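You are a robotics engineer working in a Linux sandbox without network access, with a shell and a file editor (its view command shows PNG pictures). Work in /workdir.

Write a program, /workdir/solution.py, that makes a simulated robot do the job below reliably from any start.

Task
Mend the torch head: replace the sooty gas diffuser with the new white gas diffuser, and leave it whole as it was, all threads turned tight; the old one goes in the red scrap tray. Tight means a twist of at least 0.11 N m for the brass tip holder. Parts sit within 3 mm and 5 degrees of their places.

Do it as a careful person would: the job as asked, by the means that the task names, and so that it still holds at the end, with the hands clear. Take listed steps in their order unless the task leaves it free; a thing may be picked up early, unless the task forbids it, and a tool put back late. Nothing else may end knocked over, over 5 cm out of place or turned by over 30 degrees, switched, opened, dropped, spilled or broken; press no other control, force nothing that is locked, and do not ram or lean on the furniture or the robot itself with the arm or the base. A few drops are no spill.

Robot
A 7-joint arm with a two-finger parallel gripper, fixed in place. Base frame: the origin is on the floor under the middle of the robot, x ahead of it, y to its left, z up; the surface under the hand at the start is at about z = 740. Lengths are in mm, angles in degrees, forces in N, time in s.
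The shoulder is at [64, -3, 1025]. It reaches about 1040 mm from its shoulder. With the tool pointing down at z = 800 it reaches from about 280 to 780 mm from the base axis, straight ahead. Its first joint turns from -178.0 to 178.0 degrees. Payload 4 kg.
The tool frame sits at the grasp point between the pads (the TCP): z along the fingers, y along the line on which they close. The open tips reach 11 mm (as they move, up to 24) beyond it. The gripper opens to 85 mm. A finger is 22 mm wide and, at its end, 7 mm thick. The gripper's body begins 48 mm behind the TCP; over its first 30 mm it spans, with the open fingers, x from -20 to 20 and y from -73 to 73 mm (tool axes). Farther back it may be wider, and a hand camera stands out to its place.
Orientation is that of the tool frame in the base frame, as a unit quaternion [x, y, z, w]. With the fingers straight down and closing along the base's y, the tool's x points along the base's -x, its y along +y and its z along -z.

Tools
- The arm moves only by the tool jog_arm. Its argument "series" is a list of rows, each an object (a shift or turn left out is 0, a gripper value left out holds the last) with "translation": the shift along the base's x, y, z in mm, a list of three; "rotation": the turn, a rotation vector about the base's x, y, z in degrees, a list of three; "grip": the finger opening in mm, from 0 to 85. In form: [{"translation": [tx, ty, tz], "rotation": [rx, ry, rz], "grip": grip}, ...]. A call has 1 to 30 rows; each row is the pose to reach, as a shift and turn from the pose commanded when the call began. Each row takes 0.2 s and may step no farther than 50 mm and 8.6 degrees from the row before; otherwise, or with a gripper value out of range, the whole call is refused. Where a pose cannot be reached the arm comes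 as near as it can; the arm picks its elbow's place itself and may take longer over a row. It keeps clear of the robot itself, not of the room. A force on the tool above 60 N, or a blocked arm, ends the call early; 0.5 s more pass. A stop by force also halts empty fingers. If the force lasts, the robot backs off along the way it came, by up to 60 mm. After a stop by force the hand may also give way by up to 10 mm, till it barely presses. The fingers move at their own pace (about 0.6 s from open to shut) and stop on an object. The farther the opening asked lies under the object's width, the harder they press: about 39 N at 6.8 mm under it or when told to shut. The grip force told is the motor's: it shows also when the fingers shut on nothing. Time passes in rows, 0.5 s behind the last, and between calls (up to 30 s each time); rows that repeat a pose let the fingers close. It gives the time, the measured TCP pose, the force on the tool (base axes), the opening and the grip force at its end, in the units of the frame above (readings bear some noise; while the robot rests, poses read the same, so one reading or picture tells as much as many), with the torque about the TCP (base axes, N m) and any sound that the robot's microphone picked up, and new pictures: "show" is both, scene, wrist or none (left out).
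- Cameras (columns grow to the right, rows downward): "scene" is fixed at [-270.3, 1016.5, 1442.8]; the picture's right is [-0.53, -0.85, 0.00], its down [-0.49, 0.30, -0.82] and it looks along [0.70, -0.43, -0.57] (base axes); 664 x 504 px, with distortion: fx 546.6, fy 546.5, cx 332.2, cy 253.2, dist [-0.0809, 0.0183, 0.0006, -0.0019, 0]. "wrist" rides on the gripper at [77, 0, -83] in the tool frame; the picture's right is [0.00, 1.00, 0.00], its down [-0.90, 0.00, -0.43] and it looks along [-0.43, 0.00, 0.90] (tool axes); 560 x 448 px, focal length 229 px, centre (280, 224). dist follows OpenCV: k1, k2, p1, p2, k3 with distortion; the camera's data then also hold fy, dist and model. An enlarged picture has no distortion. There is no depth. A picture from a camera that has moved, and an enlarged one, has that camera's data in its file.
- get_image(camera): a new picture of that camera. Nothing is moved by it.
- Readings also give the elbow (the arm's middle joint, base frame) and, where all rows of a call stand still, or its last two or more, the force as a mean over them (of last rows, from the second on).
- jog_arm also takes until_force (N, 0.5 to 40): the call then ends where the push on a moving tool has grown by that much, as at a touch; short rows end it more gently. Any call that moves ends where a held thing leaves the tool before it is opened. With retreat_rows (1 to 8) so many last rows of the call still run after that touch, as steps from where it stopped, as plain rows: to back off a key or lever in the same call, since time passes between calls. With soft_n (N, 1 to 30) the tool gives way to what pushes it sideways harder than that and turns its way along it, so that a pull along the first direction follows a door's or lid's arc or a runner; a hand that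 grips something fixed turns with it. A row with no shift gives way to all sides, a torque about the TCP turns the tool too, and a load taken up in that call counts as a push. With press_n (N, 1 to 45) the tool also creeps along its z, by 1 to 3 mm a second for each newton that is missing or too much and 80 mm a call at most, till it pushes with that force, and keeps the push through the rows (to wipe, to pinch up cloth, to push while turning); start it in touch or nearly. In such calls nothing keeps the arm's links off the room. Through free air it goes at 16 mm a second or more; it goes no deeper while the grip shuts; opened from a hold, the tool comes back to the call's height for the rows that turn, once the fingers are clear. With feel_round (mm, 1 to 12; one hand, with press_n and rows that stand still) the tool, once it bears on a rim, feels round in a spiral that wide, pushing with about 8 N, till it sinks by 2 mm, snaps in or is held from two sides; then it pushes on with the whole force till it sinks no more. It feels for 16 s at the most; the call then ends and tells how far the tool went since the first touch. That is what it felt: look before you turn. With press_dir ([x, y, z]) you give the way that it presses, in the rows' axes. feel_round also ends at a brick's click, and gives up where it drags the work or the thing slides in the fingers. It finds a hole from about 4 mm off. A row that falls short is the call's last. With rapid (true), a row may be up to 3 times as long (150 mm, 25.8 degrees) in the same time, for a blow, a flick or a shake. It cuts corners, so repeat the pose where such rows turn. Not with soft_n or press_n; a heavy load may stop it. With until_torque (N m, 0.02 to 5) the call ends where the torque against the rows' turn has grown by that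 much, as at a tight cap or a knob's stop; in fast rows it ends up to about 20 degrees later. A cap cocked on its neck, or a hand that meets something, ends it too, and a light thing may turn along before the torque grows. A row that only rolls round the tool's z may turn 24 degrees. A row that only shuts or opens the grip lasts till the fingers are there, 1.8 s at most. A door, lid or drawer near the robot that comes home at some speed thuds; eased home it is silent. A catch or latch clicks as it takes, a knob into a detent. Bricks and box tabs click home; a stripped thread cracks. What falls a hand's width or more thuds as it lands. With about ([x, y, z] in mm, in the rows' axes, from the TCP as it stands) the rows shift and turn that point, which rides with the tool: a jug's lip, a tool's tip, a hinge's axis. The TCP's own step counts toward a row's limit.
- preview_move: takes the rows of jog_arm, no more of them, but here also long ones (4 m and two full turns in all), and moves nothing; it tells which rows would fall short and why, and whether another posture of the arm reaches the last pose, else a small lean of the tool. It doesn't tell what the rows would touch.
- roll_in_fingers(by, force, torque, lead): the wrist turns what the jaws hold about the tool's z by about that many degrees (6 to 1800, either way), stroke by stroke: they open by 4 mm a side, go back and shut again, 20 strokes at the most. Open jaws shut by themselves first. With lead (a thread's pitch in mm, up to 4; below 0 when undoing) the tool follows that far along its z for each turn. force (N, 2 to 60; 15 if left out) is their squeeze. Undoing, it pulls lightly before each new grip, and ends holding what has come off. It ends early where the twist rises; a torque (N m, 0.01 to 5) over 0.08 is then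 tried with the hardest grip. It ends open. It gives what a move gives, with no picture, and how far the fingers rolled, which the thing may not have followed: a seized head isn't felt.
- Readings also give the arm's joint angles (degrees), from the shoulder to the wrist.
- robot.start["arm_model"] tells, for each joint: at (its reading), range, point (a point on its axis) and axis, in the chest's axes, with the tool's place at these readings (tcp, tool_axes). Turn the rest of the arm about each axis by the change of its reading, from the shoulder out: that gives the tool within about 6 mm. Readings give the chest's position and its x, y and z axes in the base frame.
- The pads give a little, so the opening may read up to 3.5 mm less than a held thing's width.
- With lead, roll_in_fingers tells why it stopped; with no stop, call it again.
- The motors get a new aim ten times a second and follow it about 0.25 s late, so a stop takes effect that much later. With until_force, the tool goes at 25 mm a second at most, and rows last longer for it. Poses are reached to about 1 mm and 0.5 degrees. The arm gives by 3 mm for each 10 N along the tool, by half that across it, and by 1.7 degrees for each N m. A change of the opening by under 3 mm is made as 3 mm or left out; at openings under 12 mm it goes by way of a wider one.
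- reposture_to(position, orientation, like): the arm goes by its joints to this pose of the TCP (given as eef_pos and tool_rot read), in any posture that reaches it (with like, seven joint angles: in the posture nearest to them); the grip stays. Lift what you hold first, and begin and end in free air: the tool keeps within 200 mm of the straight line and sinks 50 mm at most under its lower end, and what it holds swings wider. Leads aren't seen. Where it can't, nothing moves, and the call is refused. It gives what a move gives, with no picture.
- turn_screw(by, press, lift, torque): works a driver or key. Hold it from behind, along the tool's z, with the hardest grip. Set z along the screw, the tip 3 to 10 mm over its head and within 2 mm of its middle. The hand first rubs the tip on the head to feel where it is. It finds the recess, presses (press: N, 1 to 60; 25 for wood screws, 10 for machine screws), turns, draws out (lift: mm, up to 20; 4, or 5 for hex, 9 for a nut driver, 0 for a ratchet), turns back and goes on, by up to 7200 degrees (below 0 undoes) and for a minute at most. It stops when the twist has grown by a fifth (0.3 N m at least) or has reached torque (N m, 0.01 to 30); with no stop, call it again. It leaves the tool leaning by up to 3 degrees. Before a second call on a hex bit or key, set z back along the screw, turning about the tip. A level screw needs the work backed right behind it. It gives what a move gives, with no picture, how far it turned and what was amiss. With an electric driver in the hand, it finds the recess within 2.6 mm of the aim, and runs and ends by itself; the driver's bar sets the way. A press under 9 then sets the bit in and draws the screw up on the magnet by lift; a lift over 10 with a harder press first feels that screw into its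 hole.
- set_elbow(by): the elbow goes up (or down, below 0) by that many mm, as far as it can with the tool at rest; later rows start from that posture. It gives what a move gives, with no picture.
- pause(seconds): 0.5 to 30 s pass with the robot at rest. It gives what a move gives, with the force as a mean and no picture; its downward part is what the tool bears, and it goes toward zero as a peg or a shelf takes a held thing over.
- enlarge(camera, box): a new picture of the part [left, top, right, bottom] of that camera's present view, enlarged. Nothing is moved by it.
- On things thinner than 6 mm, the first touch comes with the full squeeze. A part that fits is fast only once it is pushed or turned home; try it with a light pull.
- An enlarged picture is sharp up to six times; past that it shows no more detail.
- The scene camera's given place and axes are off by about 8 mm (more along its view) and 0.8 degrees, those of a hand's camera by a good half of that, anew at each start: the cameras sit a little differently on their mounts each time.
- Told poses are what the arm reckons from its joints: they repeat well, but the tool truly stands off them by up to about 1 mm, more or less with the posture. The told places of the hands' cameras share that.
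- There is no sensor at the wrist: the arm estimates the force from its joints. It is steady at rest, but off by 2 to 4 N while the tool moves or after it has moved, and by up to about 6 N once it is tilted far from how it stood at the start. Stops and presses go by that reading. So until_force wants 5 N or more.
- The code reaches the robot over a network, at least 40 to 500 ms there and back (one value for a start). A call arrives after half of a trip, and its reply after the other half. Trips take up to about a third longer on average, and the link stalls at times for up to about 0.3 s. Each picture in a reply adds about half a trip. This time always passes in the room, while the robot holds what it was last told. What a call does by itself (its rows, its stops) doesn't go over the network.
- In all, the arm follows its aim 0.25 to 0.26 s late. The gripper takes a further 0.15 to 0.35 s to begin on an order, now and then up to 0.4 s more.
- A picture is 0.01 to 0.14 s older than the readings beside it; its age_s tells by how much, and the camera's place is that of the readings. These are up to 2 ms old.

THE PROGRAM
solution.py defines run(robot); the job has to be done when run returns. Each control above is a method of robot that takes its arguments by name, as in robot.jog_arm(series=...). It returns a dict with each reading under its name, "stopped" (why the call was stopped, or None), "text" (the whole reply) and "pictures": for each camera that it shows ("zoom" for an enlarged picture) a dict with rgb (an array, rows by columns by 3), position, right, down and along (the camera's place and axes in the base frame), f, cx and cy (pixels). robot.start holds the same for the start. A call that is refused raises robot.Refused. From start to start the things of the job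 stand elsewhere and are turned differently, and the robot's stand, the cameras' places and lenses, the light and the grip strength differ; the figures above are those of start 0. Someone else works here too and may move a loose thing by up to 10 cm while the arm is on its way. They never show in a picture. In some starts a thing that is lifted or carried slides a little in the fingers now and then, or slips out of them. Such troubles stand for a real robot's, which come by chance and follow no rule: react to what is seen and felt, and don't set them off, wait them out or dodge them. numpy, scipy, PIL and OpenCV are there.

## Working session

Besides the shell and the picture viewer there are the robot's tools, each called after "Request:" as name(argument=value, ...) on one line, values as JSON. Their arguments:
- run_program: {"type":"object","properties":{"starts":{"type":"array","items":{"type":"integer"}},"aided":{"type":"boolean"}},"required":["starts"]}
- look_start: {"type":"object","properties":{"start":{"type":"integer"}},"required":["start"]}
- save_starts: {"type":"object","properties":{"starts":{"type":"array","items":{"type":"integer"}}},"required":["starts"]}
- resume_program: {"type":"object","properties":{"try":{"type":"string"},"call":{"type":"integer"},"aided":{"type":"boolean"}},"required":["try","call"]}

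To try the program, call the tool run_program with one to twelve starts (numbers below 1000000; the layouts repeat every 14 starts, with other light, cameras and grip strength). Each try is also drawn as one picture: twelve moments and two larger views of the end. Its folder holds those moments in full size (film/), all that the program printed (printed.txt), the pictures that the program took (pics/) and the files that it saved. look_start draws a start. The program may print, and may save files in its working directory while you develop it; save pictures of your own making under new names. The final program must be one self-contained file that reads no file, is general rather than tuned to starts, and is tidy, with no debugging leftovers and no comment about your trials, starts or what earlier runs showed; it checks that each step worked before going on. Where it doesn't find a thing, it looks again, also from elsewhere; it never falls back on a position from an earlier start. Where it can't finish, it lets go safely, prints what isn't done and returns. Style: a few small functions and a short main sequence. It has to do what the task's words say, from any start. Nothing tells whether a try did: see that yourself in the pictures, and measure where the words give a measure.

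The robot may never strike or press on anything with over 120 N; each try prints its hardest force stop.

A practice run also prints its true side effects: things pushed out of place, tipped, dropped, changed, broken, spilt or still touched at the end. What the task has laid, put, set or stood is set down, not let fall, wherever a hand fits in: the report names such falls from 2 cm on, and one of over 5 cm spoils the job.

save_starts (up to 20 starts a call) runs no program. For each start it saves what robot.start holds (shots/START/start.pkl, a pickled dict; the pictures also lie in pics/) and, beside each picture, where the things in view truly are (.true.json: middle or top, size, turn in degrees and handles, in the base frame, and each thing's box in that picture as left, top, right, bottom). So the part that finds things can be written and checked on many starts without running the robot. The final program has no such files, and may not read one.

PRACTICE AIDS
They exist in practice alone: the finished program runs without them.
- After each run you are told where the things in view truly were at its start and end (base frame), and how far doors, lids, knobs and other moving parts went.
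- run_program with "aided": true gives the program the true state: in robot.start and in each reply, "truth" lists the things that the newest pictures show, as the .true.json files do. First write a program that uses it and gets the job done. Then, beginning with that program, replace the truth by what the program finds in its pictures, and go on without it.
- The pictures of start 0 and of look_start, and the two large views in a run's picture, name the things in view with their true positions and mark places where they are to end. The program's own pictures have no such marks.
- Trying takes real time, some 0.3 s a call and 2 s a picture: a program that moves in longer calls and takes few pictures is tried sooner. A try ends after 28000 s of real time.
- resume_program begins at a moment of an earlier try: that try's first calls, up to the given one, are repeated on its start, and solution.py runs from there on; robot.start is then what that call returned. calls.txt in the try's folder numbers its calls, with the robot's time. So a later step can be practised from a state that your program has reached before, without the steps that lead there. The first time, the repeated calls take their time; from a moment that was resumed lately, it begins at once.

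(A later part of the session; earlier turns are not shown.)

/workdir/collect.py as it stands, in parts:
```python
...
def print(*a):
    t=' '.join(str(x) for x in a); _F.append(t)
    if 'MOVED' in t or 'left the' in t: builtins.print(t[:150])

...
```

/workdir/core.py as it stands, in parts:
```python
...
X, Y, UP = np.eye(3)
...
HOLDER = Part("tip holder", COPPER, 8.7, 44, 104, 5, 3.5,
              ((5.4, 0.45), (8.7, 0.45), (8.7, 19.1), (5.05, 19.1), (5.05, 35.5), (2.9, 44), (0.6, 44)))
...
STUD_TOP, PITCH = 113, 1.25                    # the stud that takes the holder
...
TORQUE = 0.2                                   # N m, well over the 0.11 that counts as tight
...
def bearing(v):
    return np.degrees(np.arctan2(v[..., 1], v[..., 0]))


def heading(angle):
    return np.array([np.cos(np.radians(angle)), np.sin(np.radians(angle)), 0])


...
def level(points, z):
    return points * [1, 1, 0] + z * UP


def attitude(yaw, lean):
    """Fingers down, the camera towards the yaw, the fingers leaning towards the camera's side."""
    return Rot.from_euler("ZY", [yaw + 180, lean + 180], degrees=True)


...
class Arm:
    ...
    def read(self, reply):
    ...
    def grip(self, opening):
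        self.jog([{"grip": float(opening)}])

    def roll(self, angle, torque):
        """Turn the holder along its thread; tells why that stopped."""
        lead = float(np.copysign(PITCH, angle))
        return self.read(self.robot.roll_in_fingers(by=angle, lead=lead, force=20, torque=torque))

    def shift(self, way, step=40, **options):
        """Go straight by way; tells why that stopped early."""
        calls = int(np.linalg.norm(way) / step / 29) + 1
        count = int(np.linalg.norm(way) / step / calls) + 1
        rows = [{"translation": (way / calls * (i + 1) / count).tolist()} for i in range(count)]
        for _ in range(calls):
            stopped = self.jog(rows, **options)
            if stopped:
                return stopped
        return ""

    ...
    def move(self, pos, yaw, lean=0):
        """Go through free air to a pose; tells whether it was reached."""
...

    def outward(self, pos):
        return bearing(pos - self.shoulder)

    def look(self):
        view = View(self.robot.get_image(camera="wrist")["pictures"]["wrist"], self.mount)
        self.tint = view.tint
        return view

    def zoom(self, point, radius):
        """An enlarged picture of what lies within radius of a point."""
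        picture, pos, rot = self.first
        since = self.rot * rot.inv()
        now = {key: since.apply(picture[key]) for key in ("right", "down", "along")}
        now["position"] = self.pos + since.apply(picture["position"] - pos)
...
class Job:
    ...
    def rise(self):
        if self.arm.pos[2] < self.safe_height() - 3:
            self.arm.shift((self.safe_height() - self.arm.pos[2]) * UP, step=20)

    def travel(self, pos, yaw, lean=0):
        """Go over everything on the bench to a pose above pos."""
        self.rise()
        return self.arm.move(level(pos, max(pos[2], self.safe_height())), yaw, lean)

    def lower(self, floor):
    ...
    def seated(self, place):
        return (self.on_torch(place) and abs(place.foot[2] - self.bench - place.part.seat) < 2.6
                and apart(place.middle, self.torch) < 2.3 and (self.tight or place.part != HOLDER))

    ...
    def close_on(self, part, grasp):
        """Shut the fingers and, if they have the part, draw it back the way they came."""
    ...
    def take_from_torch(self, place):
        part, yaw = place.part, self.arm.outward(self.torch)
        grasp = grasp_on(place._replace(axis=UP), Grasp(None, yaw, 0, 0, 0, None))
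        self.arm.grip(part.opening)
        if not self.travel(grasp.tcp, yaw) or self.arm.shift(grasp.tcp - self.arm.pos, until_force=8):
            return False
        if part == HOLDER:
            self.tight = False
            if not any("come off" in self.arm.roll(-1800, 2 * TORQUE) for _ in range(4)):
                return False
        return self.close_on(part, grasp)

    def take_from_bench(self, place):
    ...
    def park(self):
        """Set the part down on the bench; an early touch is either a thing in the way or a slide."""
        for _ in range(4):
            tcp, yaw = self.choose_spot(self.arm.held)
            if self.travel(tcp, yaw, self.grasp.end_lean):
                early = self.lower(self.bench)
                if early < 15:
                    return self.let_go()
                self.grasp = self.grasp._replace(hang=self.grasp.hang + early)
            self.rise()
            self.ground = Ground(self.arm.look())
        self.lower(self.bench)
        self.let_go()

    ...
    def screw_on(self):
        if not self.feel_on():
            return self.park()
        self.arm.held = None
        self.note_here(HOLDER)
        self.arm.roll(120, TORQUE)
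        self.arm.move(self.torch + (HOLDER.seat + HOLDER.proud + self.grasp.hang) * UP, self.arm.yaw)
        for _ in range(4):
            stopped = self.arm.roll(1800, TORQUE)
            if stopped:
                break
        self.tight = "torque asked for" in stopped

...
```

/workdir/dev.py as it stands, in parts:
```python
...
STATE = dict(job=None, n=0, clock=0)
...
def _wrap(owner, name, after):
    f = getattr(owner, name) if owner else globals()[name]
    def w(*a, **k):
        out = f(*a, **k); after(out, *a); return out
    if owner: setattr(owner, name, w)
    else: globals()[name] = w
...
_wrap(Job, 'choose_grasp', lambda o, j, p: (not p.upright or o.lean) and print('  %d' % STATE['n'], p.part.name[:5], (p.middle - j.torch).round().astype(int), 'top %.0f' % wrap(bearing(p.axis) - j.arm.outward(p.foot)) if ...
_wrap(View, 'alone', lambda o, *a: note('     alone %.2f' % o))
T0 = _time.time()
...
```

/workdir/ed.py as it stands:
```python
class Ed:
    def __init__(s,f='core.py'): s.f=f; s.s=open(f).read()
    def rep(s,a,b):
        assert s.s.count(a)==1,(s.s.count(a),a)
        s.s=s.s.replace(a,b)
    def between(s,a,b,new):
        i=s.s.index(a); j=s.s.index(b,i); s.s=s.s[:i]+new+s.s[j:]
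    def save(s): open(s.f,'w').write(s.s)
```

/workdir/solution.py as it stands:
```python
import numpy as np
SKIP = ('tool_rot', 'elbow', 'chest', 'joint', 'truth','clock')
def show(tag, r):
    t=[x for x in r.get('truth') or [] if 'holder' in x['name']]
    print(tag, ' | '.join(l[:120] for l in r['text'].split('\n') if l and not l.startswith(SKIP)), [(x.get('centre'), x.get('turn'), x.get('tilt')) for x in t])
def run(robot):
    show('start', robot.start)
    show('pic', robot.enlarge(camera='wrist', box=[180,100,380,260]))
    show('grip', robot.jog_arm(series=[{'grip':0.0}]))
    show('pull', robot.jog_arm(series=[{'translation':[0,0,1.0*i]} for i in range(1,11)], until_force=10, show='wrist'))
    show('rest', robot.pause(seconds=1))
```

Request:
resume_program(try="024_start44", call=58, aided=true)

```text
start 44: the program ran to its end; ended at 241 s after 4 calls; force stops 0; side effects: svc tip is still touched; picture: runs/025_start44/film.png
truly, at the start (base frame, mm): white gas diffuser middle [628.0, 78.0, 751.0], turned 138.0 degrees; copper gas nozzle middle [535.0, -125.0, 850.0], turned 0.0 degrees; red scrap tray top [535.0, -455.0, 743.0], turned -90.0 degrees; peg block middle [535.0, 155.0, 753.0], turned 90.0 degrees
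truly, at the end (base frame, mm): white gas diffuser middle [628.0, 78.0, 751.0], turned 138.0 degrees; brass tip holder middle [535.0, -125.0, 881.0], turned 30.0 degrees; copper gas nozzle middle [535.0, -264.0, 780.0], turned -5.0 degrees; sooty gas diffuser middle [535.0, -125.0, 833.0], turned 0.0 degrees; red scrap tray top [535.0, -455.0, 743.0], turned -90.0 degrees; peg block middle [535.0, 155.0, 753.0], turned 90.0 degrees; red scrap tray middle [535.0, -455.0, 752.0], turned -90.0 degrees
start eef_pos: [535.2, -124.4, 877.5] | contact_force: [-1.5, 0.8, -0.6] | mean force: [-1.6, 0.8, -0.43] | wrist_torque: [-0.08, -0.13, 0.0] | gripper_width: 26.5 | gripper_force: 0.1 | fingers rolled: -574.0 | strokes: 6 | stopped: it turns too hard, or the strokes slip, at about 0.35 N m []
pic 2.80 times; it has an f, cx and cy of its own [([535.0, -125.0, 871.0], None, 0)]
grip eef_pos: [535.2, -124.4, 877.6] | contact_force: [-1.6, 0.9, -0.3] | mean force: [-1.62, 0.85, -0.33] | wrist_torque: [-0.11, -0.16, 0.0] | gripper_width: 17.6 | gripper_force: 38.1 [([535.0, -125.0, 871.0], None, 0)]
pull eef_pos: [535.3, -124.3, 887.6] | contact_force: [-1.4, -0.3, -2.5] | wrist_torque: [0.0, -0.24, -0.01] | gripper_width: 17.6 | gripper_force: 37.9 [([535.0, -125.0, 881.0], None, 0)]
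rest eef_pos: [535.2, -124.3, 887.4] | contact_force: [-1.6, -0.3, -2.4] | mean force: [-1.53, -0.37, -2.4] | wrist_torque: [0.0, -0.26, -0.01] | gripper_width: 17.6 | gripper_force: 37.8 [([535.0, -125.0, 881.0], None, 0)]
```

```bash
cd /workdir && cat > /tmp/e.py <<'EOF'
from ed import Ed
e=Ed()
e.between('    def roll(self, angle, torque):','    def shift(self','''    def roll(self, angle, torque, calls=4):
        """Turn the holder along its thread, call after call until that stops; tells why it did."""
        lead = float(np.copysign(PITCH, angle))
        stops = (self.read(self.robot.roll_in_fingers(by=angle, lead=lead, force=20, torque=torque))
                 for _ in range(calls))
        return next(filter(None, stops), "")

''')
e.rep('''    def outward(self, pos):
        return bearing(pos - self.shoulder)
''','''    def outward(self, pos):
        return bearing(pos - self.shoulder)

    def untwist(self, height):
        """Go up and into a plain posture if the first joint has turned far from the hand's direction."""
        yaw = float(self.outward(self.pos))
        if abs(self.reply["joint angles"][0] - yaw) > 50 and not self.held:
            self.shift(max(height - self.pos[2], 0) * UP)
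            pos = level(self.shoulder + 400 * heading(yaw), height)
            with suppress(self.robot.Refused):
                self.read(self.robot.reposture_to(position=pos.tolist(), like=[yaw, 15, 0, 85, 0, 80, 0],
                                                  orientation=attitude(yaw, 0).as_quat().tolist()))
''')
e.rep('''        self.rise()
        return self.arm.move(level(pos, max''','''        self.rise()
        self.arm.untwist(self.bench + 350)
        return self.arm.move(level(pos, max''')
e.rep('''        if part == HOLDER:
            self.tight = False
            if not any("come off" in self.arm.roll(-1800, 2 * TORQUE) for _ in range(4)):
                return False
        return self.close_on(part, grasp)
''','''        return (part != HOLDER or self.unscrew()) and self.close_on(part, grasp)

    def unscrew(self):
        """Undo the holder; tells whether it came off, if need be by a light pull."""
        self.tight = False
        if "come off" in self.arm.roll(-1800, 2 * TORQUE):
            return True
        self.arm.grip(0)
        if not self.arm.shift(8 * UP, step=1, until_force=10):
            return True
        self.arm.grip(HOLDER.opening)
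        return False
''')
e.rep('''        self.arm.roll(120, TORQUE)
''','''        self.arm.roll(120, TORQUE, calls=1)
''')
e.rep('''        for _ in range(4):
            stopped = self.arm.roll(1800, TORQUE)
            if stopped:
                break
        self.tight = "torque asked for" in stopped
''','''        self.tight = "torque asked for" in self.arm.roll(1800, TORQUE)
''')
e.save()
EOF
python3 /tmp/e.py && cat core.py > solution.py && cat >> solution.py <<'EOF'

def run(robot):
    j=Job(robot); a=j.arm
    print(np.round(a.pos), np.round(a.reply['joint angles']), round(a.outward(a.pos)))
    a.untwist(1090)
    print(np.round(a.pos), np.round(a.reply['joint angles']), a.reply['clock'], a.reply['stopped'])
EOF
grep -h "seated" runs/02[34]_*/log.txt | awk '{print $3,$4,$5,$6}' | sort | awk '{k=$1; if (k=="tip") {z=$3; r=$4} else {z=$2; r=$3}; if(!(k in mn)||z<mn[k])mn[k]=z; if(!(k in mx)||z>mx[k])mx[k]=z; if(r>mr[k])mr[k]=r; n[k]++} END{for(k in n)print k,n[k],mn[k],mx[k],mr[k]}'; grep -h "seated True" runs/02[34]_*/log.txt | awk '{print $3,$4,$5,$6}' | sort | tr '\n' ';'
```

```text
tip 21 -0.6 0.7 0.3
white 21 -1.1 0.4 0.4
nozzl 21 -2.5 0.6 1.3
nozzl -0.1 0.4 true;nozzl -0.2 0.3 true;nozzl -0.2 0.3 true;nozzl -0.2 0.5 ;nozzl -0.3 0.2 true;nozzl -0.3 0.2 true;nozzl -0.3 0.5 true;nozzl -0.3 0.5 true;nozzl -0.5 0.0 ;nozzl -1.0 0.2 ;nozzl -1.5 0.3 ;nozzl -1.8 0.6 ;nozzl -2.4 0.1 ;nozzl -2.5 1.3 ;nozzl 0.0 0.1 true;nozzl 0.0 0.2 true;nozzl 0.1 0.4 ;nozzl 0.1 0.6 ;nozzl 0.2 0.5 ;nozzl 0.2 0.7 ;nozzl 0.6 0.5 true;tip h -0.1 0.1;tip h -0.1 0.1;tip h -0.1 0.1;tip h -0.2 0.1;tip h -0.2 0.2;tip h -0.3 0.1;tip h -0.4 0.1;tip h -0.5 0.1;tip h -0.6 0.2;tip h -0.6 0.3;tip h 0.0 0.1;tip h 0.1 0.1;tip h 0.1 0.1;tip h 0.1 0.1;tip h 0.2 0.1;tip h 0.2 0.1;tip h 0.2 0.1;tip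 h 0.4 0.2;tip h 0.5 0.1;tip h 0.5 0.1;tip h 0.7 0.2;white -0.0 0.1 ;white -0.0 0.3 true;white -0.0 0.3 true;white -0.2 0.2 true;white -0.2 0.2 true;white -0.3 0.1 true;white -0.5 0.1 ;white -0.8 0.0 ;white -0.9 0.1 ;white -1.0 0.1 ;white -1.0 0.1 ;white -1.0 0.4 ;white -1.1 0.0 ;white 0.0 0.1 true;white 0.1 0.2 ;white 0.1 0.3 true;white 0.2 0.2 true;white 0.2 0.3 ;white 0.2 0.4 true;white 0.3 0.1 ;white 0.4 0.2 true;
```

Request:
run_program(starts=[46,11,4,2,8,60,74,53,67,58,50,64], aided=true)

```text
start 46: the program ran to its end; ended at 9 s after 2 calls; force stops 0; side effects: none; picture: runs/026_start46/film.png
truly, at the start (base frame, mm): white gas diffuser middle [407.0, 470.0, 751.0], turned 160.0 degrees; copper gas nozzle middle [502.0, 396.0, 850.0], turned 45.0 degrees; red scrap tray top [735.0, 163.0, 743.0], turned -45.0 degrees
truly, at the end (base frame, mm): white gas diffuser middle [407.0, 470.0, 751.0], turned 160.0 degrees; copper gas nozzle middle [502.0, 396.0, 850.0], turned 45.0 degrees; red scrap tray top [735.0, 163.0, 743.0], turned -45.0 degrees
[ 466.  -45. 1098.] [123. -42.  80.  83.  42. 101. 145.] -6
[ 458.  -44. 1090.] [-5. 12.  2. 84. -0. 84.  1.] 9.4 None

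start 11: the program ran to its end; ended at 9 s after 2 calls; force stops 0; side effects: none; picture: runs/026_start11/film.png
truly, at the start (base frame, mm): white gas diffuser middle [438.0, -31.0, 751.0], turned -105.0 degrees; copper gas nozzle middle [535.0, -75.0, 850.0], turned 0.0 degrees; red scrap tray top [535.0, -405.0, 743.0], turned -90.0 degrees; peg block middle [535.0, 205.0, 753.0], turned 90.0 degrees
truly, at the end (base frame, mm): white gas diffuser middle [438.0, -31.0, 751.0], turned -105.0 degrees; brass tip holder middle [535.0, -75.0, 866.0], turned 0.0 degrees; copper gas nozzle middle [535.0, -75.0, 850.0], turned 0.0 degrees; red scrap tray top [535.0, -405.0, 743.0], turned -90.0 degrees; peg block middle [535.0, 205.0, 753.0], turned 90.0 degrees
[ 425.   22. 1069.] [123. -38.  79.  95.  37.  92. 135.] 3
[ 459.   24. 1090.] [ 4. 12.  0. 85. -0. 83.  1.] 8.5 None

start 4: the program ran to its end; ended at 9 s after 2 calls; force stops 0; side effects: none; picture: runs/026_start4/film.png
truly, at the start (base frame, mm): white gas diffuser middle [407.0, 469.0, 751.0], turned 160.0 degrees; copper gas nozzle middle [502.0, 396.0, 850.0], turned 45.0 degrees; red scrap tray top [735.0, 162.0, 743.0], turned -45.0 degrees
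truly, at the end (base frame, mm): white gas diffuser middle [407.0, 469.0, 751.0], turned 160.0 degrees; copper gas nozzle middle [502.0, 396.0, 850.0], turned 45.0 degrees; red scrap tray top [735.0, 162.0, 743.0], turned -45.0 degrees
[ 457.  -49. 1110.] [  47.   32.   95.   83.  -33.   98. -137.] -7
[ 457.  -49. 1090.] [-5. 12.  3. 85. -1. 83.  1.] 9.0 None

start 2: the program ran to its end; ended at 0 s after 0 calls; force stops 0; side effects: none; picture: runs/026_start2/film.png
truly, at the start (base frame, mm): white gas diffuser middle [628.0, 78.0, 751.0], turned 138.0 degrees; copper gas nozzle middle [535.0, -125.0, 850.0], turned 0.0 degrees; red scrap tray top [535.0, -455.0, 743.0], turned -90.0 degrees; peg block middle [535.0, 155.0, 753.0], turned 90.0 degrees
truly, at the end (base frame, mm): white gas diffuser middle [628.0, 78.0, 751.0], turned 138.0 degrees; copper gas nozzle middle [535.0, -125.0, 850.0], turned 0.0 degrees; red scrap tray top [535.0, -455.0, 743.0], turned -90.0 degrees; peg block middle [535.0, 155.0, 753.0], turned 90.0 degrees
[ 459.  -27. 1086.] [-53.  35. -87.  84.  35.  93. 149.] -4
[ 459.  -27. 1086.] [-53.  35. -87.  84.  35.  93. 149.] 0.0 None

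start 8: the program ran to its end; ended at 0 s after 0 calls; force stops 0; side effects: none; picture: runs/026_start8/film.png
truly, at the start (base frame, mm): white gas diffuser middle [667.0, 99.0, 751.0], turned 90.0 degrees; copper gas nozzle middle [585.0, -125.0, 850.0], turned 0.0 degrees; red scrap tray top [585.0, -455.0, 743.0], turned -90.0 degrees; peg block middle [585.0, 155.0, 753.0], turned 90.0 degrees
truly, at the end (base frame, mm): white gas diffuser middle [667.0, 99.0, 751.0], turned 90.0 degrees; copper gas nozzle middle [585.0, -125.0, 850.0], turned 0.0 degrees; red scrap tray top [585.0, -455.0, 743.0], turned -90.0 degrees; peg block middle [585.0, 155.0, 753.0], turned 90.0 degrees
[ 458.  -44. 1106.] [-55.  36. -90.  80.  36.  97. 150.] -6
[ 458.  -44. 1106.] [-55.  36. -90.  80.  36.  97. 150.] 0.0 None

start 60: the program ran to its end; ended at 0 s after 0 calls; force stops 0; side effects: none; picture: runs/026_start60/film.png
truly, at the start (base frame, mm): white gas diffuser middle [407.0, 469.0, 751.0], turned 160.0 degrees; copper gas nozzle middle [502.0, 396.0, 850.0], turned 45.0 degrees; red scrap tray top [735.0, 162.0, 743.0], turned -45.0 degrees
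truly, at the end (base frame, mm): white gas diffuser middle [407.0, 469.0, 751.0], turned 160.0 degrees; copper gas nozzle middle [502.0, 396.0, 850.0], turned 45.0 degrees; red scrap tray top [735.0, 162.0, 743.0], turned -45.0 degrees
[ 430.  164. 1110.] [ -8.  17. -44.  80.  12.  88. 145.] 24
[ 430.  164. 1110.] [ -8.  17. -44.  80.  12.  88. 145.] 0.0 None

start 74: the program ran to its end; ended at 0 s after 0 calls; force stops 0; side effects: none; picture: runs/026_start74/film.png
truly, at the start (base frame, mm): white gas diffuser middle [407.0, 469.0, 751.0], turned 160.0 degrees; brass tip holder middle [502.0, 396.0, 866.0], turned 45.0 degrees; copper gas nozzle middle [502.0, 396.0, 850.0], turned 45.0 degrees; red scrap tray top [735.0, 162.0, 743.0], turned -45.0 degrees
truly, at the end (base frame, mm): white gas diffuser middle [407.0, 469.0, 751.0], turned 160.0 degrees; brass tip holder middle [502.0, 396.0, 866.0], turned 45.0 degrees; copper gas nozzle middle [502.0, 396.0, 850.0], turned 45.0 degrees; red scrap tray top [735.0, 162.0, 743.0], turned -45.0 degrees
[ 443.  292. 1067.] [ 31.  24. -10.  72.   4.  84. 139.] 37
[ 443.  292. 1067.] [ 31.  24. -10.  72.   4.  84. 139.] 0.0 None

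start 53: the program ran to its end; ended at 0 s after 0 calls; force stops 0; side effects: none; picture: runs/026_start53/film.png
truly, at the start (base frame, mm): white gas diffuser middle [438.0, -31.0, 751.0], turned -105.0 degrees; copper gas nozzle middle [535.0, -75.0, 850.0], turned 0.0 degrees; red scrap tray top [535.0, -405.0, 743.0], turned -90.0 degrees
truly, at the end (base frame, mm): white gas diffuser middle [438.0, -31.0, 751.0], turned -105.0 degrees; copper gas nozzle middle [535.0, -75.0, 850.0], turned 0.0 degrees; red scrap tray top [535.0, -405.0, 743.0], turned -90.0 degrees
[ 360. -112. 1143.] [ -14.    1.    6.   88.   -0.   91. -159.] -21
[ 360. -112. 1143.] [ -14.    1.    6.   88.   -0.   91. -159.] 0.0 None

start 67: the program ran to its end; ended at 0 s after 0 calls; force stops 0; side effects: none; picture: runs/026_start67/film.png
truly, at the start (base frame, mm): white gas diffuser middle [438.0, -31.0, 751.0], turned -105.0 degrees; copper gas nozzle middle [535.0, -75.0, 850.0], turned 0.0 degrees; red scrap tray top [535.0, -405.0, 743.0], turned -90.0 degrees; red scrap tray middle [535.0, -405.0, 752.0], turned -90.0 degrees
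truly, at the end (base frame, mm): white gas diffuser middle [438.0, -31.0, 751.0], turned -105.0 degrees; copper gas nozzle middle [535.0, -75.0, 850.0], turned 0.0 degrees; red scrap tray top [535.0, -405.0, 743.0], turned -90.0 degrees; red scrap tray middle [535.0, -405.0, 752.0], turned -90.0 degrees
[ 379. -335. 1125.] [ -37.   21.   16.   67.   -6.   93. -129.] -46
[ 379. -335. 1125.] [ -37.   21.   16.   67.   -6.   93. -129.] 0.0 None

start 58: the program ran to its end; ended at 0 s after 0 calls; force stops 0; side effects: none; picture: runs/026_start58/film.png
truly, at the start (base frame, mm): white gas diffuser middle [628.0, 78.0, 751.0], turned 138.0 degrees; copper gas nozzle middle [535.0, -125.0, 850.0], turned 0.0 degrees; red scrap tray top [535.0, -455.0, 743.0], turned -90.0 degrees
truly, at the end (base frame, mm): white gas diffuser middle [628.0, 78.0, 751.0], turned 138.0 degrees; copper gas nozzle middle [535.0, -125.0, 850.0], turned 0.0 degrees; red scrap tray top [535.0, -455.0, 743.0], turned -90.0 degrees
[ 356. -121. 1151.] [ -15.    1.    7.   87.   -0.   93. -158.] -22
[ 356. -121. 1151.] [ -15.    1.    7.   87.   -0.   93. -158.] 0.0 None

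start 50: the program ran to its end; ended at 9 s after 2 calls; force stops 0; side effects: none; picture: runs/026_start50/film.png
truly, at the start (base frame, mm): white gas diffuser middle [667.0, 99.0, 751.0], turned 90.0 degrees; copper gas nozzle middle [585.0, -125.0, 850.0], turned 0.0 degrees; red scrap tray top [585.0, -455.0, 743.0], turned -90.0 degrees; peg block middle [585.0, 155.0, 753.0], turned 90.0 degrees
truly, at the end (base frame, mm): white gas diffuser middle [667.0, 99.0, 751.0], turned 90.0 degrees; brass tip holder middle [585.0, -125.0, 866.0], turned 0.0 degrees; copper gas nozzle middle [585.0, -125.0, 850.0], turned 0.0 degrees; red scrap tray top [585.0, -455.0, 743.0], turned -90.0 degrees; peg block middle [585.0, 155.0, 753.0], turned 90.0 degrees
[ 372.   56. 1131.] [117. -28.  71.  92.  27.  97. 135.] 10
[ 454.   71. 1090.] [11. 12.  1. 85. -0. 83.  0.] 8.8 None

start 64: the program ran to its end; ended at 9 s after 2 calls; force stops 0; side effects: none; picture: runs/026_start64/film.png
truly, at the start (base frame, mm): white gas diffuser middle [667.0, 99.0, 751.0], turned 90.0 degrees; copper gas nozzle middle [585.0, -125.0, 850.0], turned 0.0 degrees; red scrap tray top [585.0, -455.0, 743.0], turned -90.0 degrees
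truly, at the end (base frame, mm): white gas diffuser middle [667.0, 99.0, 751.0], turned 90.0 degrees; brass tip holder middle [585.0, -125.0, 866.0], turned 0.0 degrees; copper gas nozzle middle [585.0, -125.0, 850.0], turned 0.0 degrees; red scrap tray top [585.0, -455.0, 743.0], turned -90.0 degrees; peg block middle [585.0, 155.0, 753.0], turned 90.0 degrees
[ 367.   81. 1154.] [116. -21.  75.  88.  20.  97. 140.] 15
[ 447.  102. 1090.] [16. 12.  1. 85.  0. 83.  0.] 9.1 None
```

```bash
cd /workdir && cat > /tmp/e.py <<'EOF'
from ed import Ed
e=Ed()
e.rep('- yaw) > 50 and not self.held','- yaw) > 40 and not self.held')
e.rep('abs(place.foot[2] - self.bench - place.part.seat) < 2.6','place.foot[2] < self.bench + place.part.seat + 2.6')
e.save()
e=Ed('dev.py')
e.rep("_wrap(View, 'alone'","""_wrap(Arm, 'roll', lambda o, *a: ('come off' in o or 'asked for' in o or a[1] == 120) or print('  ROLL', STATE['n'], a[1], o))
_wrap(Arm, 'move', lambda o, a, *r: o or print('  MOVE failed', STATE['n'], np.round(r[0] - a.pos), (a.reply['stopped'] or '')[:30]))
_wrap(View, 'alone'""")
e.save()
EOF
python3 /tmp/e.py && (cat core.py dev.py drops.py; echo "MODE='lay'; SHARE=0.6; SEED=1") > solution.py
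```

```text
(no output)
```

Request:
run_program(starts=[44,46,49,50,51,52,53,54,55,56], aided=true)

```text
start 44: the program ran to its end; ended at 771 s after 299 calls; force stops 0; side effects: none; picture: runs/027_start44/film.png
truly, at the start (base frame, mm): white gas diffuser middle [628.0, 78.0, 751.0], turned 138.0 degrees; copper gas nozzle middle [535.0, -125.0, 850.0], turned 0.0 degrees; red scrap tray top [535.0, -455.0, 743.0], turned -90.0 degrees; peg block middle [535.0, 155.0, 753.0], turned 90.0 degrees
truly, at the end (base frame, mm): brass tip holder middle [535.0, -125.0, 866.0], turned 41.0 degrees; copper gas nozzle middle [535.0, -125.0, 850.0], turned -155.0 degrees; sooty gas diffuser middle [535.0, -456.0, 755.0], turned -135.0 degrees; red scrap tray top [535.0, -455.0, 743.0], turned -90.0 degrees; peg block middle [535.0, 155.0, 753.0], turned 90.0 degrees; red scrap tray middle [535.0, -455.0, 752.0], turned -90.0 degrees
  SLIP at call 62 [418.8, -237.3, 925.4] 0.0 ['park', 'rise']
  67 tip h [ -8 -42  16] top 127 [127, 25, 25, -35]
  SLIP at call 99 [452.0, 2.3, 926.6] 0.0 ['scrap', 'rise']
  MISS bench 136 white diffuser
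  161 tip h [-119  -83    9] top -53 [-51, -35, 55, 0]
  SLIP at call 218 [513.9, -263.6, 877.3] 0.0 ['feel_on', 'rise']
  SLIP at call 234 [590.5, -306.7, 985.9] 0.0 ['feel_on', 'rise']
  238 nozzl [ -77 -261   14] top 79 [74, -35, 55, 0]
  seated True nozzl -0.1 0.3 true tilt 0
The torch head is mended.
calls 284 pics 70 cpu 35 real 649

start 46: the program ran to its end; ended at 892 s after 341 calls; force stops 0; side effects: none; picture: runs/027_start46/film.png
truly, at the start (base frame, mm): white gas diffuser middle [407.0, 470.0, 751.0], turned 160.0 degrees; copper gas nozzle middle [502.0, 396.0, 850.0], turned 45.0 degrees; red scrap tray top [735.0, 163.0, 743.0], turned -45.0 degrees
truly, at the end (base frame, mm): brass tip holder middle [502.0, 396.0, 866.0], turned 13.0 degrees; copper gas nozzle middle [502.0, 396.0, 850.0], turned 33.0 degrees; sooty gas diffuser middle [736.0, 162.0, 755.0], turned 49.0 degrees; red scrap tray top [735.0, 163.0, 743.0], turned -45.0 degrees; peg block middle [304.0, 594.0, 753.0], turned 135.0 degrees; red scrap tray middle [735.0, 163.0, 752.0], turned -45.0 degrees
  SLIP at call 63 [382.0, 423.9, 938.0] 0.0 ['park', 'rise']
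  SLIP at call 101 [378.9, 450.8, 926.5] 0.0 ['feel_on', 'rise']
  105 white [-86 -43  10] top 65 [62, -35, 55, 0]
  146 tip h [-51  90  13] top -143 [38, 0, 0, 55]
  164 tip h [-135   49    9] top 146 [-35, 55, -35, 0]
  SLIP at call 193 [303.8, 408.6, 925.4] 0.0 ['feel_on', 'rise']
  199 tip h [-143  -91    9] top -111 [73, 55, -35, 0]
  SLIP at call 228 [473.9, 370.5, 905.1] 0.0 ['feel_on', 'move']
  237 tip h [-112  -97    9] top 175 [-5, 0, 0, 55]
  255 tip h [-107  -99    9] top -124 [59, 55, -35, 0]
  seated True nozzl -0.2 0.3 true tilt 0
The torch head is mended.
calls 325 pics 78 cpu 38 real 708

start 49: the program ran to its end; ended at 812 s after 343 calls; force stops 0; side effects: none; picture: runs/027_start49/film.png
truly, at the start (base frame, mm): white gas diffuser middle [234.0, 764.0, 751.0], turned -108.0 degrees; copper gas nozzle middle [396.0, 502.0, 850.0], turned 45.0 degrees; red scrap tray top [629.0, 269.0, 743.0], turned -45.0 degrees
truly, at the end (base frame, mm): 
  SLIP at call 41 [309.9, 499.8, 985.1] 0.0 ['park', 'rise']
  SLIP at call 58 [333.2, 450.7, 925.6] 0.0 ['park', 'rise']
  SLIP at call 78 [504.7, 406.5, 926.2] 0.0 ['scrap', 'rise']
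  82 sooty [105 -85  10] top -99 [83, 0, 0, 55]
  104 white [-161  262   11] up [-17, 20, 20, 0]
  SLIP at call 133 [217.7, 486.7, 925.9] 0.0 ['feel_on', 'rise']
  158 tip h [  75 -127    9] top 113 [-70, 55, -35, 0]
  MISS bench 162 tip holder
  168 tip h [  76 -125   14] top 111 [108, -35, 55, 0]
  MISS bench 172 tip holder
  176 tip h [  76 -126   14] top 112 [-69, 0, 0, 55]
  MISS bench 180 tip holder
  199 tip h [ 183 -439    9] top 23 [22, 0, 0, -35]
  217 tip h [ 183 -446    9] top -48 [-47, 0, 0, -35]
  235 tip h [ 184 -445    9] top -48 [-47, 0, 0, -35]
  253 tip h [ 181 -450    9] top -48 [-46, 0, 0, -35]
  271 tip h [ 181 -449    9] top -48 [-46, 0, 0, -35]
  289 tip h [ 182 -448    9] top -48 [-47, 0, 0, -35]
  307 tip h [ 183 -449    9] top -47 [-46, 0, 0, -35]
Stopped: the tip holder would not go where it belongs. Not done: screw the tip holder tight; push the nozzle home.
calls 322 pics 93 cpu 49 real 648

start 50: the program ran to its end; ended at 686 s after 260 calls; force stops 0; side effects: none; picture: runs/027_start50/film.png
truly, at the start (base frame, mm): white gas diffuser middle [667.0, 99.0, 751.0], turned 90.0 degrees; copper gas nozzle middle [585.0, -125.0, 850.0], turned 0.0 degrees; red scrap tray top [585.0, -455.0, 743.0], turned -90.0 degrees; peg block middle [585.0, 155.0, 753.0], turned 90.0 degrees
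truly, at the end (base frame, mm): brass tip holder middle [585.0, -125.0, 866.0], turned 172.0 degrees; copper gas nozzle middle [585.0, -125.0, 850.0], turned 82.0 degrees; sooty gas diffuser middle [579.0, -450.0, 755.0], turned -135.0 degrees; red scrap tray top [585.0, -455.0, 743.0], turned -90.0 degrees; peg block middle [585.0, 155.0, 753.0], turned 90.0 degrees; red scrap tray middle [585.0, -455.0, 752.0], turned -90.0 degrees
  SLIP at call 57 [483.1, -225.6, 994.0] 0.0 ['park', 'rise']
  SLIP at call 92 [612.4, -203.8, 937.5] 0.0 ['scrap', 'rise']
  96 sooty [ 18 -52  11] up [109, 20, 20, 0]
  SLIP at call 129 [565.6, 43.4, 927.8] 0.0 ['feel_on', 'rise']
  133 white [-22 164  10] top 56 [54, -35, 55, 0]
  201 nozzl [ 103 -131   14] top -167 [14, 55, -35, 0]
  seated True nozzl 0.1 0.2 true tilt 0
The torch head is mended.
calls 245 pics 71 cpu 38 real 620

start 51: the program ran to its end; ended at 966 s after 321 calls; force stops 0; side effects: none; picture: runs/027_start51/film.png
truly, at the start (base frame, mm): white gas diffuser middle [148.0, 672.0, 751.0], turned -113.0 degrees; copper gas nozzle middle [431.0, 467.0, 850.0], turned 45.0 degrees; red scrap tray top [665.0, 233.0, 743.0], turned -45.0 degrees
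truly, at the end (base frame, mm): brass tip holder middle [431.0, 467.0, 866.0], turned -18.0 degrees; copper gas nozzle middle [432.0, 466.0, 850.0], turned 96.0 degrees; sooty gas diffuser middle [663.0, 237.0, 755.0], turned 39.0 degrees; red scrap tray top [665.0, 233.0, 743.0], turned -45.0 degrees; peg block middle [233.0, 665.0, 753.0], turned 135.0 degrees; red scrap tray middle [665.0, 233.0, 752.0], turned -45.0 degrees
  SLIP at call 41 [367.5, 405.9, 985.2] 0.0 ['park', 'rise']
  88 white [-282  206   11] up [-23, 20, 20, 0]
  SLIP at call 117 [172.7, 574.2, 926.2] 0.0 ['feel_on', 'rise']
  SLIP at call 156 [466.0, 399.9, 925.3] 0.0 ['feel_on', 'rise']
  160 tip h [131 -80   9] top 138 [-43, 0, 0, 55]
  178 tip h [  70 -120    9] top 143 [-39, 55, -35, 0]
  222 nozzl [-201   44   14] top -112 [73, 55, -35, 0]
  SLIP at call 251 [255.8, 413.9, 984.5] 0.0 ['feel_on', 'rise']
  255 nozzl [-258   83   14] top -152 [31, 55, -35, 0]
  seated True nozzl -0.1 0.4 true tilt 1
The torch head is mended.
calls 301 pics 71 cpu 35 real 791

start 52: the program ran to its end; ended at 893 s after 342 calls; force stops 0; side effects: none; picture: runs/027_start52/film.png
truly, at the start (base frame, mm): white gas diffuser middle [617.0, 343.0, 751.0], turned 101.0 degrees; copper gas nozzle middle [585.0, -75.0, 850.0], turned 0.0 degrees; red scrap tray top [585.0, -405.0, 743.0], turned -90.0 degrees
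truly, at the end (base frame, mm): brass tip holder middle [585.0, -75.0, 866.0], turned -38.0 degrees; copper gas nozzle middle [585.0, -76.0, 850.0], turned 91.0 degrees; sooty gas diffuser middle [586.0, -406.0, 755.0], turned 12.0 degrees; red scrap tray top [585.0, -405.0, 743.0], turned -90.0 degrees; peg block middle [585.0, 205.0, 753.0], turned 90.0 degrees; red scrap tray middle [585.0, -405.0, 752.0], turned -90.0 degrees
  SLIP at call 62 [474.4, -142.7, 926.1] 0.0 ['park', 'rise']
  SLIP at call 100 [560.1, 305.1, 926.7] 0.0 ['feel_on', 'rise']
  104 white [-84 450  16] top -158 [23, 55, -35, 0]
  143 tip h [-141 -194    9] top -71 [-68, -35, 55, 0]
  SLIP at call 174 [548.6, -215.4, 926.4] 0.0 ['feel_on', 'rise']
  179 tip h [-44 -88   9] top -64 [-63, 0, 0, -35]
  197 tip h [-126  -91    9] top -40 [-38, -35, 55, 0]
  MOVE failed 254 [-22.  -1.   4.] stopped in row 14: the held th
  SLIP at call 255 [517.3, -215.9, 980.9] 0.0 ['feel_on', 'rise']
  259 nozzl [-137 -148   14] top -149 [34, 0, 0, 55]
  277 nozzl [-136 -149   14] top -133 [52, 55, -35, 0]
  seated True nozzl -0.4 0.6 true tilt 1
The torch head is mended.
calls 321 pics 76 cpu 40 real 726

start 53: the program ran to its end; ended at 850 s after 309 calls; force stops 0; side effects: none; picture: runs/027_start53/film.png
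truly, at the start (base frame, mm): white gas diffuser middle [438.0, -31.0, 751.0], turned -105.0 degrees; copper gas nozzle middle [535.0, -75.0, 850.0], turned 0.0 degrees; red scrap tray top [535.0, -405.0, 743.0], turned -90.0 degrees
truly, at the end (base frame, mm): brass tip holder middle [535.0, -75.0, 866.0], turned 118.0 degrees; copper gas nozzle middle [535.0, -75.0, 850.0], turned 10.0 degrees; sooty gas diffuser middle [539.0, -400.0, 755.0], turned -76.0 degrees; red scrap tray top [535.0, -405.0, 743.0], turned -90.0 degrees; peg block middle [535.0, 205.0, 753.0], turned 90.0 degrees; red scrap tray middle [535.0, -405.0, 752.0], turned -90.0 degrees; leaflet middle [788.0, 239.0, 873.0], turned -102.0 degrees
  SLIP at call 62 [629.1, -142.5, 924.5] 0.0 ['park', 'rise']
  SLIP at call 77 [641.1, -188.6, 926.3] 0.0 ['scrap', 'rise']
  SLIP at call 115 [470.8, -142.6, 926.6] 0.0 ['feel_on', 'rise']
  119 white [-63 -66  13] top -133 [50, 55, -35, 0]
  158 tip h [  19 -158   12] top -107 [-107, 45, 45, -35]
  178 tip h [-123 -255    9] top -59 [-56, -35, 55, 0]
  SLIP at call 209 [442.7, -340.4, 924.7] 0.0 ['feel_on', 'rise']
  213 tip h [ -75 -222    9] top -77 [-74, -35, 55, 0]
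  seated True nozzl 0.2 0.3 true tilt 0
The torch head is mended.
calls 286 pics 69 cpu 33 real 725

start 54: the program ran to its end; ended at 875 s after 327 calls; force stops 0; side effects: none; picture: runs/027_start54/film.png
truly, at the start (base frame, mm): white gas diffuser middle [503.0, 129.0, 751.0], turned 41.0 degrees; copper gas nozzle middle [535.0, 25.0, 850.0], turned 0.0 degrees; red scrap tray top [535.0, -305.0, 743.0], turned -90.0 degrees
truly, at the end (base frame, mm): brass tip holder middle [535.0, 25.0, 866.0], turned 84.0 degrees; copper gas nozzle middle [535.0, 25.0, 850.0], turned 45.0 degrees; sooty gas diffuser middle [534.0, -299.0, 753.0], turned -90.0 degrees; red scrap tray top [535.0, -305.0, 743.0], turned -90.0 degrees; peg block middle [535.0, 305.0, 753.0], turned 90.0 degrees; red scrap tray middle [535.0, -305.0, 752.0], turned -90.0 degrees
  SLIP at call 43 [606.1, 141.5, 985.3] 0.0 ['park', 'rise']
  SLIP at call 60 [614.6, 101.0, 924.1] 0.0 ['park', 'rise']
  SLIP at call 75 [621.8, -31.7, 937.8] 0.0 ['scrap', 'rise']
  79 sooty [ 85 -55  10] top -32 [-31, 0, 0, -35]
  122 tip h [190 100   9] top 62 [62, 25, 25, -35]
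  MISS bench 132 tip holder
  136 tip h [194 100   9] top 60 [-120, -25, -25, 55]
  MISS bench 140 tip holder
  144 tip h [193 100  13] top 60 [61, 45, 45, -35]
  MISS bench 148 tip holder
  155 tip h [145 158  12] top 53 [52, 0, 0, -35]
  173 tip h [ 62 139   9] top 65 [64, 0, 0, -35]
  MISS bench 183 tip holder
  188 tip h [154 127   9] top -142 [39, 0, 0, 55]
  206 tip h [ 71 114   9] top 147 [-35, 55, -35, 0]
  251 nozzl [199 118  14] top -123 [60, 55, -35, 0]
  MISS bench 259 nozzle
  265 nozzl [200 117  14] top -124 [-120, -35, 55, 0]
  seated True nozzl 0.2 0.4 true tilt 1
The torch head is mended.
calls 311 pics 79 cpu 40 real 680

start 55: the program ran to its end; ended at 1023 s after 379 calls; force stops 0; side effects: none; picture: runs/027_start55/film.png
truly, at the start (base frame, mm): white gas diffuser middle [342.0, 488.0, 751.0], turned 40.0 degrees; brass tip holder middle [431.0, 467.0, 866.0], turned 45.0 degrees; copper gas nozzle middle [431.0, 467.0, 850.0], turned 45.0 degrees; red scrap tray top [665.0, 233.0, 743.0], turned -45.0 degrees; red scrap tray middle [665.0, 233.0, 752.0], turned -45.0 degrees
truly, at the end (base frame, mm): white gas diffuser middle [431.0, 466.0, 833.0], turned -95.0 degrees; brass tip holder middle [431.0, 467.0, 866.0], turned -9.0 degrees; copper gas nozzle middle [281.0, 436.0, 780.0], turned -13.0 degrees; sooty gas diffuser middle [661.0, 238.0, 755.0], turned 38.0 degrees; peg block middle [233.0, 665.0, 753.0], turned 135.0 degrees
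  SLIP at call 41 [528.5, 405.7, 986.8] 0.0 ['park', 'rise']
  SLIP at call 58 [400.4, 340.9, 925.6] 0.0 ['park', 'rise']
  SLIP at call 96 [465.4, 374.9, 938.5] 0.0 ['feel_on', 'rise']
  100 white [ 34 -91  10] top 155 [-26, 55, -35, 0]
  139 tip h [  57 -250    9] top -85 [-81, -35, 55, 0]
  186 nozzl [-94 -67  14] top -80 [-76, 0, 0, -35]
  204 nozzl [-130  -69   14] top 23 [21, 0, 0, -35]
  222 nozzl [-130  -69   14] top 24 [22, 0, 0, -35]
  240 nozzl [-130  -68   14] top 23 [22, 0, 0, -35]
  258 nozzl [-127  -68   14] top 24 [22, 0, 0, -35]
  276 nozzl [-126  -68   14] top 24 [22, 0, 0, -35]
  294 nozzl [-123  -69   14] top 24 [22, 0, 0, -35]
  312 nozzl [-117  -69   14] top 24 [22, 0, 0, -35]
  330 nozzl [-139  -69   14] top 22 [20, 0, 0, -35]
  348 nozzl [-148  -66   14] top 21 [19, -35, 55, 0]
Stopped: the nozzle would not go where it belongs. Not done: push the nozzle home.
calls 363 pics 82 cpu 45 real 844

start 56: the program ran to its end; ended at 959 s after 366 calls; force stops 0; side effects: svc nozzle on the floor; picture: runs/027_start56/film.png
truly, at the start (base frame, mm): white gas diffuser middle [317.0, 655.0, 751.0], turned 110.0 degrees; copper gas nozzle middle [431.0, 467.0, 850.0], turned 45.0 degrees; red scrap tray top [665.0, 233.0, 743.0], turned -45.0 degrees
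truly, at the end (base frame, mm): white gas diffuser middle [432.0, 467.0, 833.0], turned -104.0 degrees; brass tip holder middle [431.0, 467.0, 866.0], turned 32.0 degrees; peg block middle [233.0, 665.0, 753.0], turned 135.0 degrees
  SLIP at call 43 [398.7, 386.0, 985.9] 0.0 ['park', 'rise']
  SLIP at call 79 [519.0, 378.2, 948.8] 0.0 ['scrap', 'rise']
  91 sooty [-198 -153   26] top -133 [48, 0, 0, 55]
  113 white [-114  187   11] up [-39, 20, 20, 0]
  SLIP at call 142 [84.4, 491.6, 926.4] 0.0 ['feel_on', 'rise']
  146 white [-389    8   14] top 132 [-50, 55, -35, 0]
  211 nozzl [-193  -39   14] top -87 [-81, -35, 55, 0]
  SLIP at call 221 [256.9, 423.2, 845.7] 0.0 ['park', 'rise']
  226 nozzl [-200  -77   14] top -89 [-83, -35, 55, 0]
  SLIP at call 238 [249.2, 384.4, 964.5] 0.0 ['park', 'move']
  244 nozzl [-316   78   14] top -137 [46, 55, -35, 0]
  SLIP at call 273 [33.8, 567.5, 993.7] 0.0 ['feel_on', 'rise']
  277 nozzl [-550  212   14] top -143 [39, 55, -35, 0]
  SLIP at call 289 [-16.9, 563.5, 854.5] 0.0 ['park', 'lower']
Stopped: the nozzle is nowhere to be seen. Not done: push the nozzle home.
calls 345 pics 110 cpu 64 real 818
```

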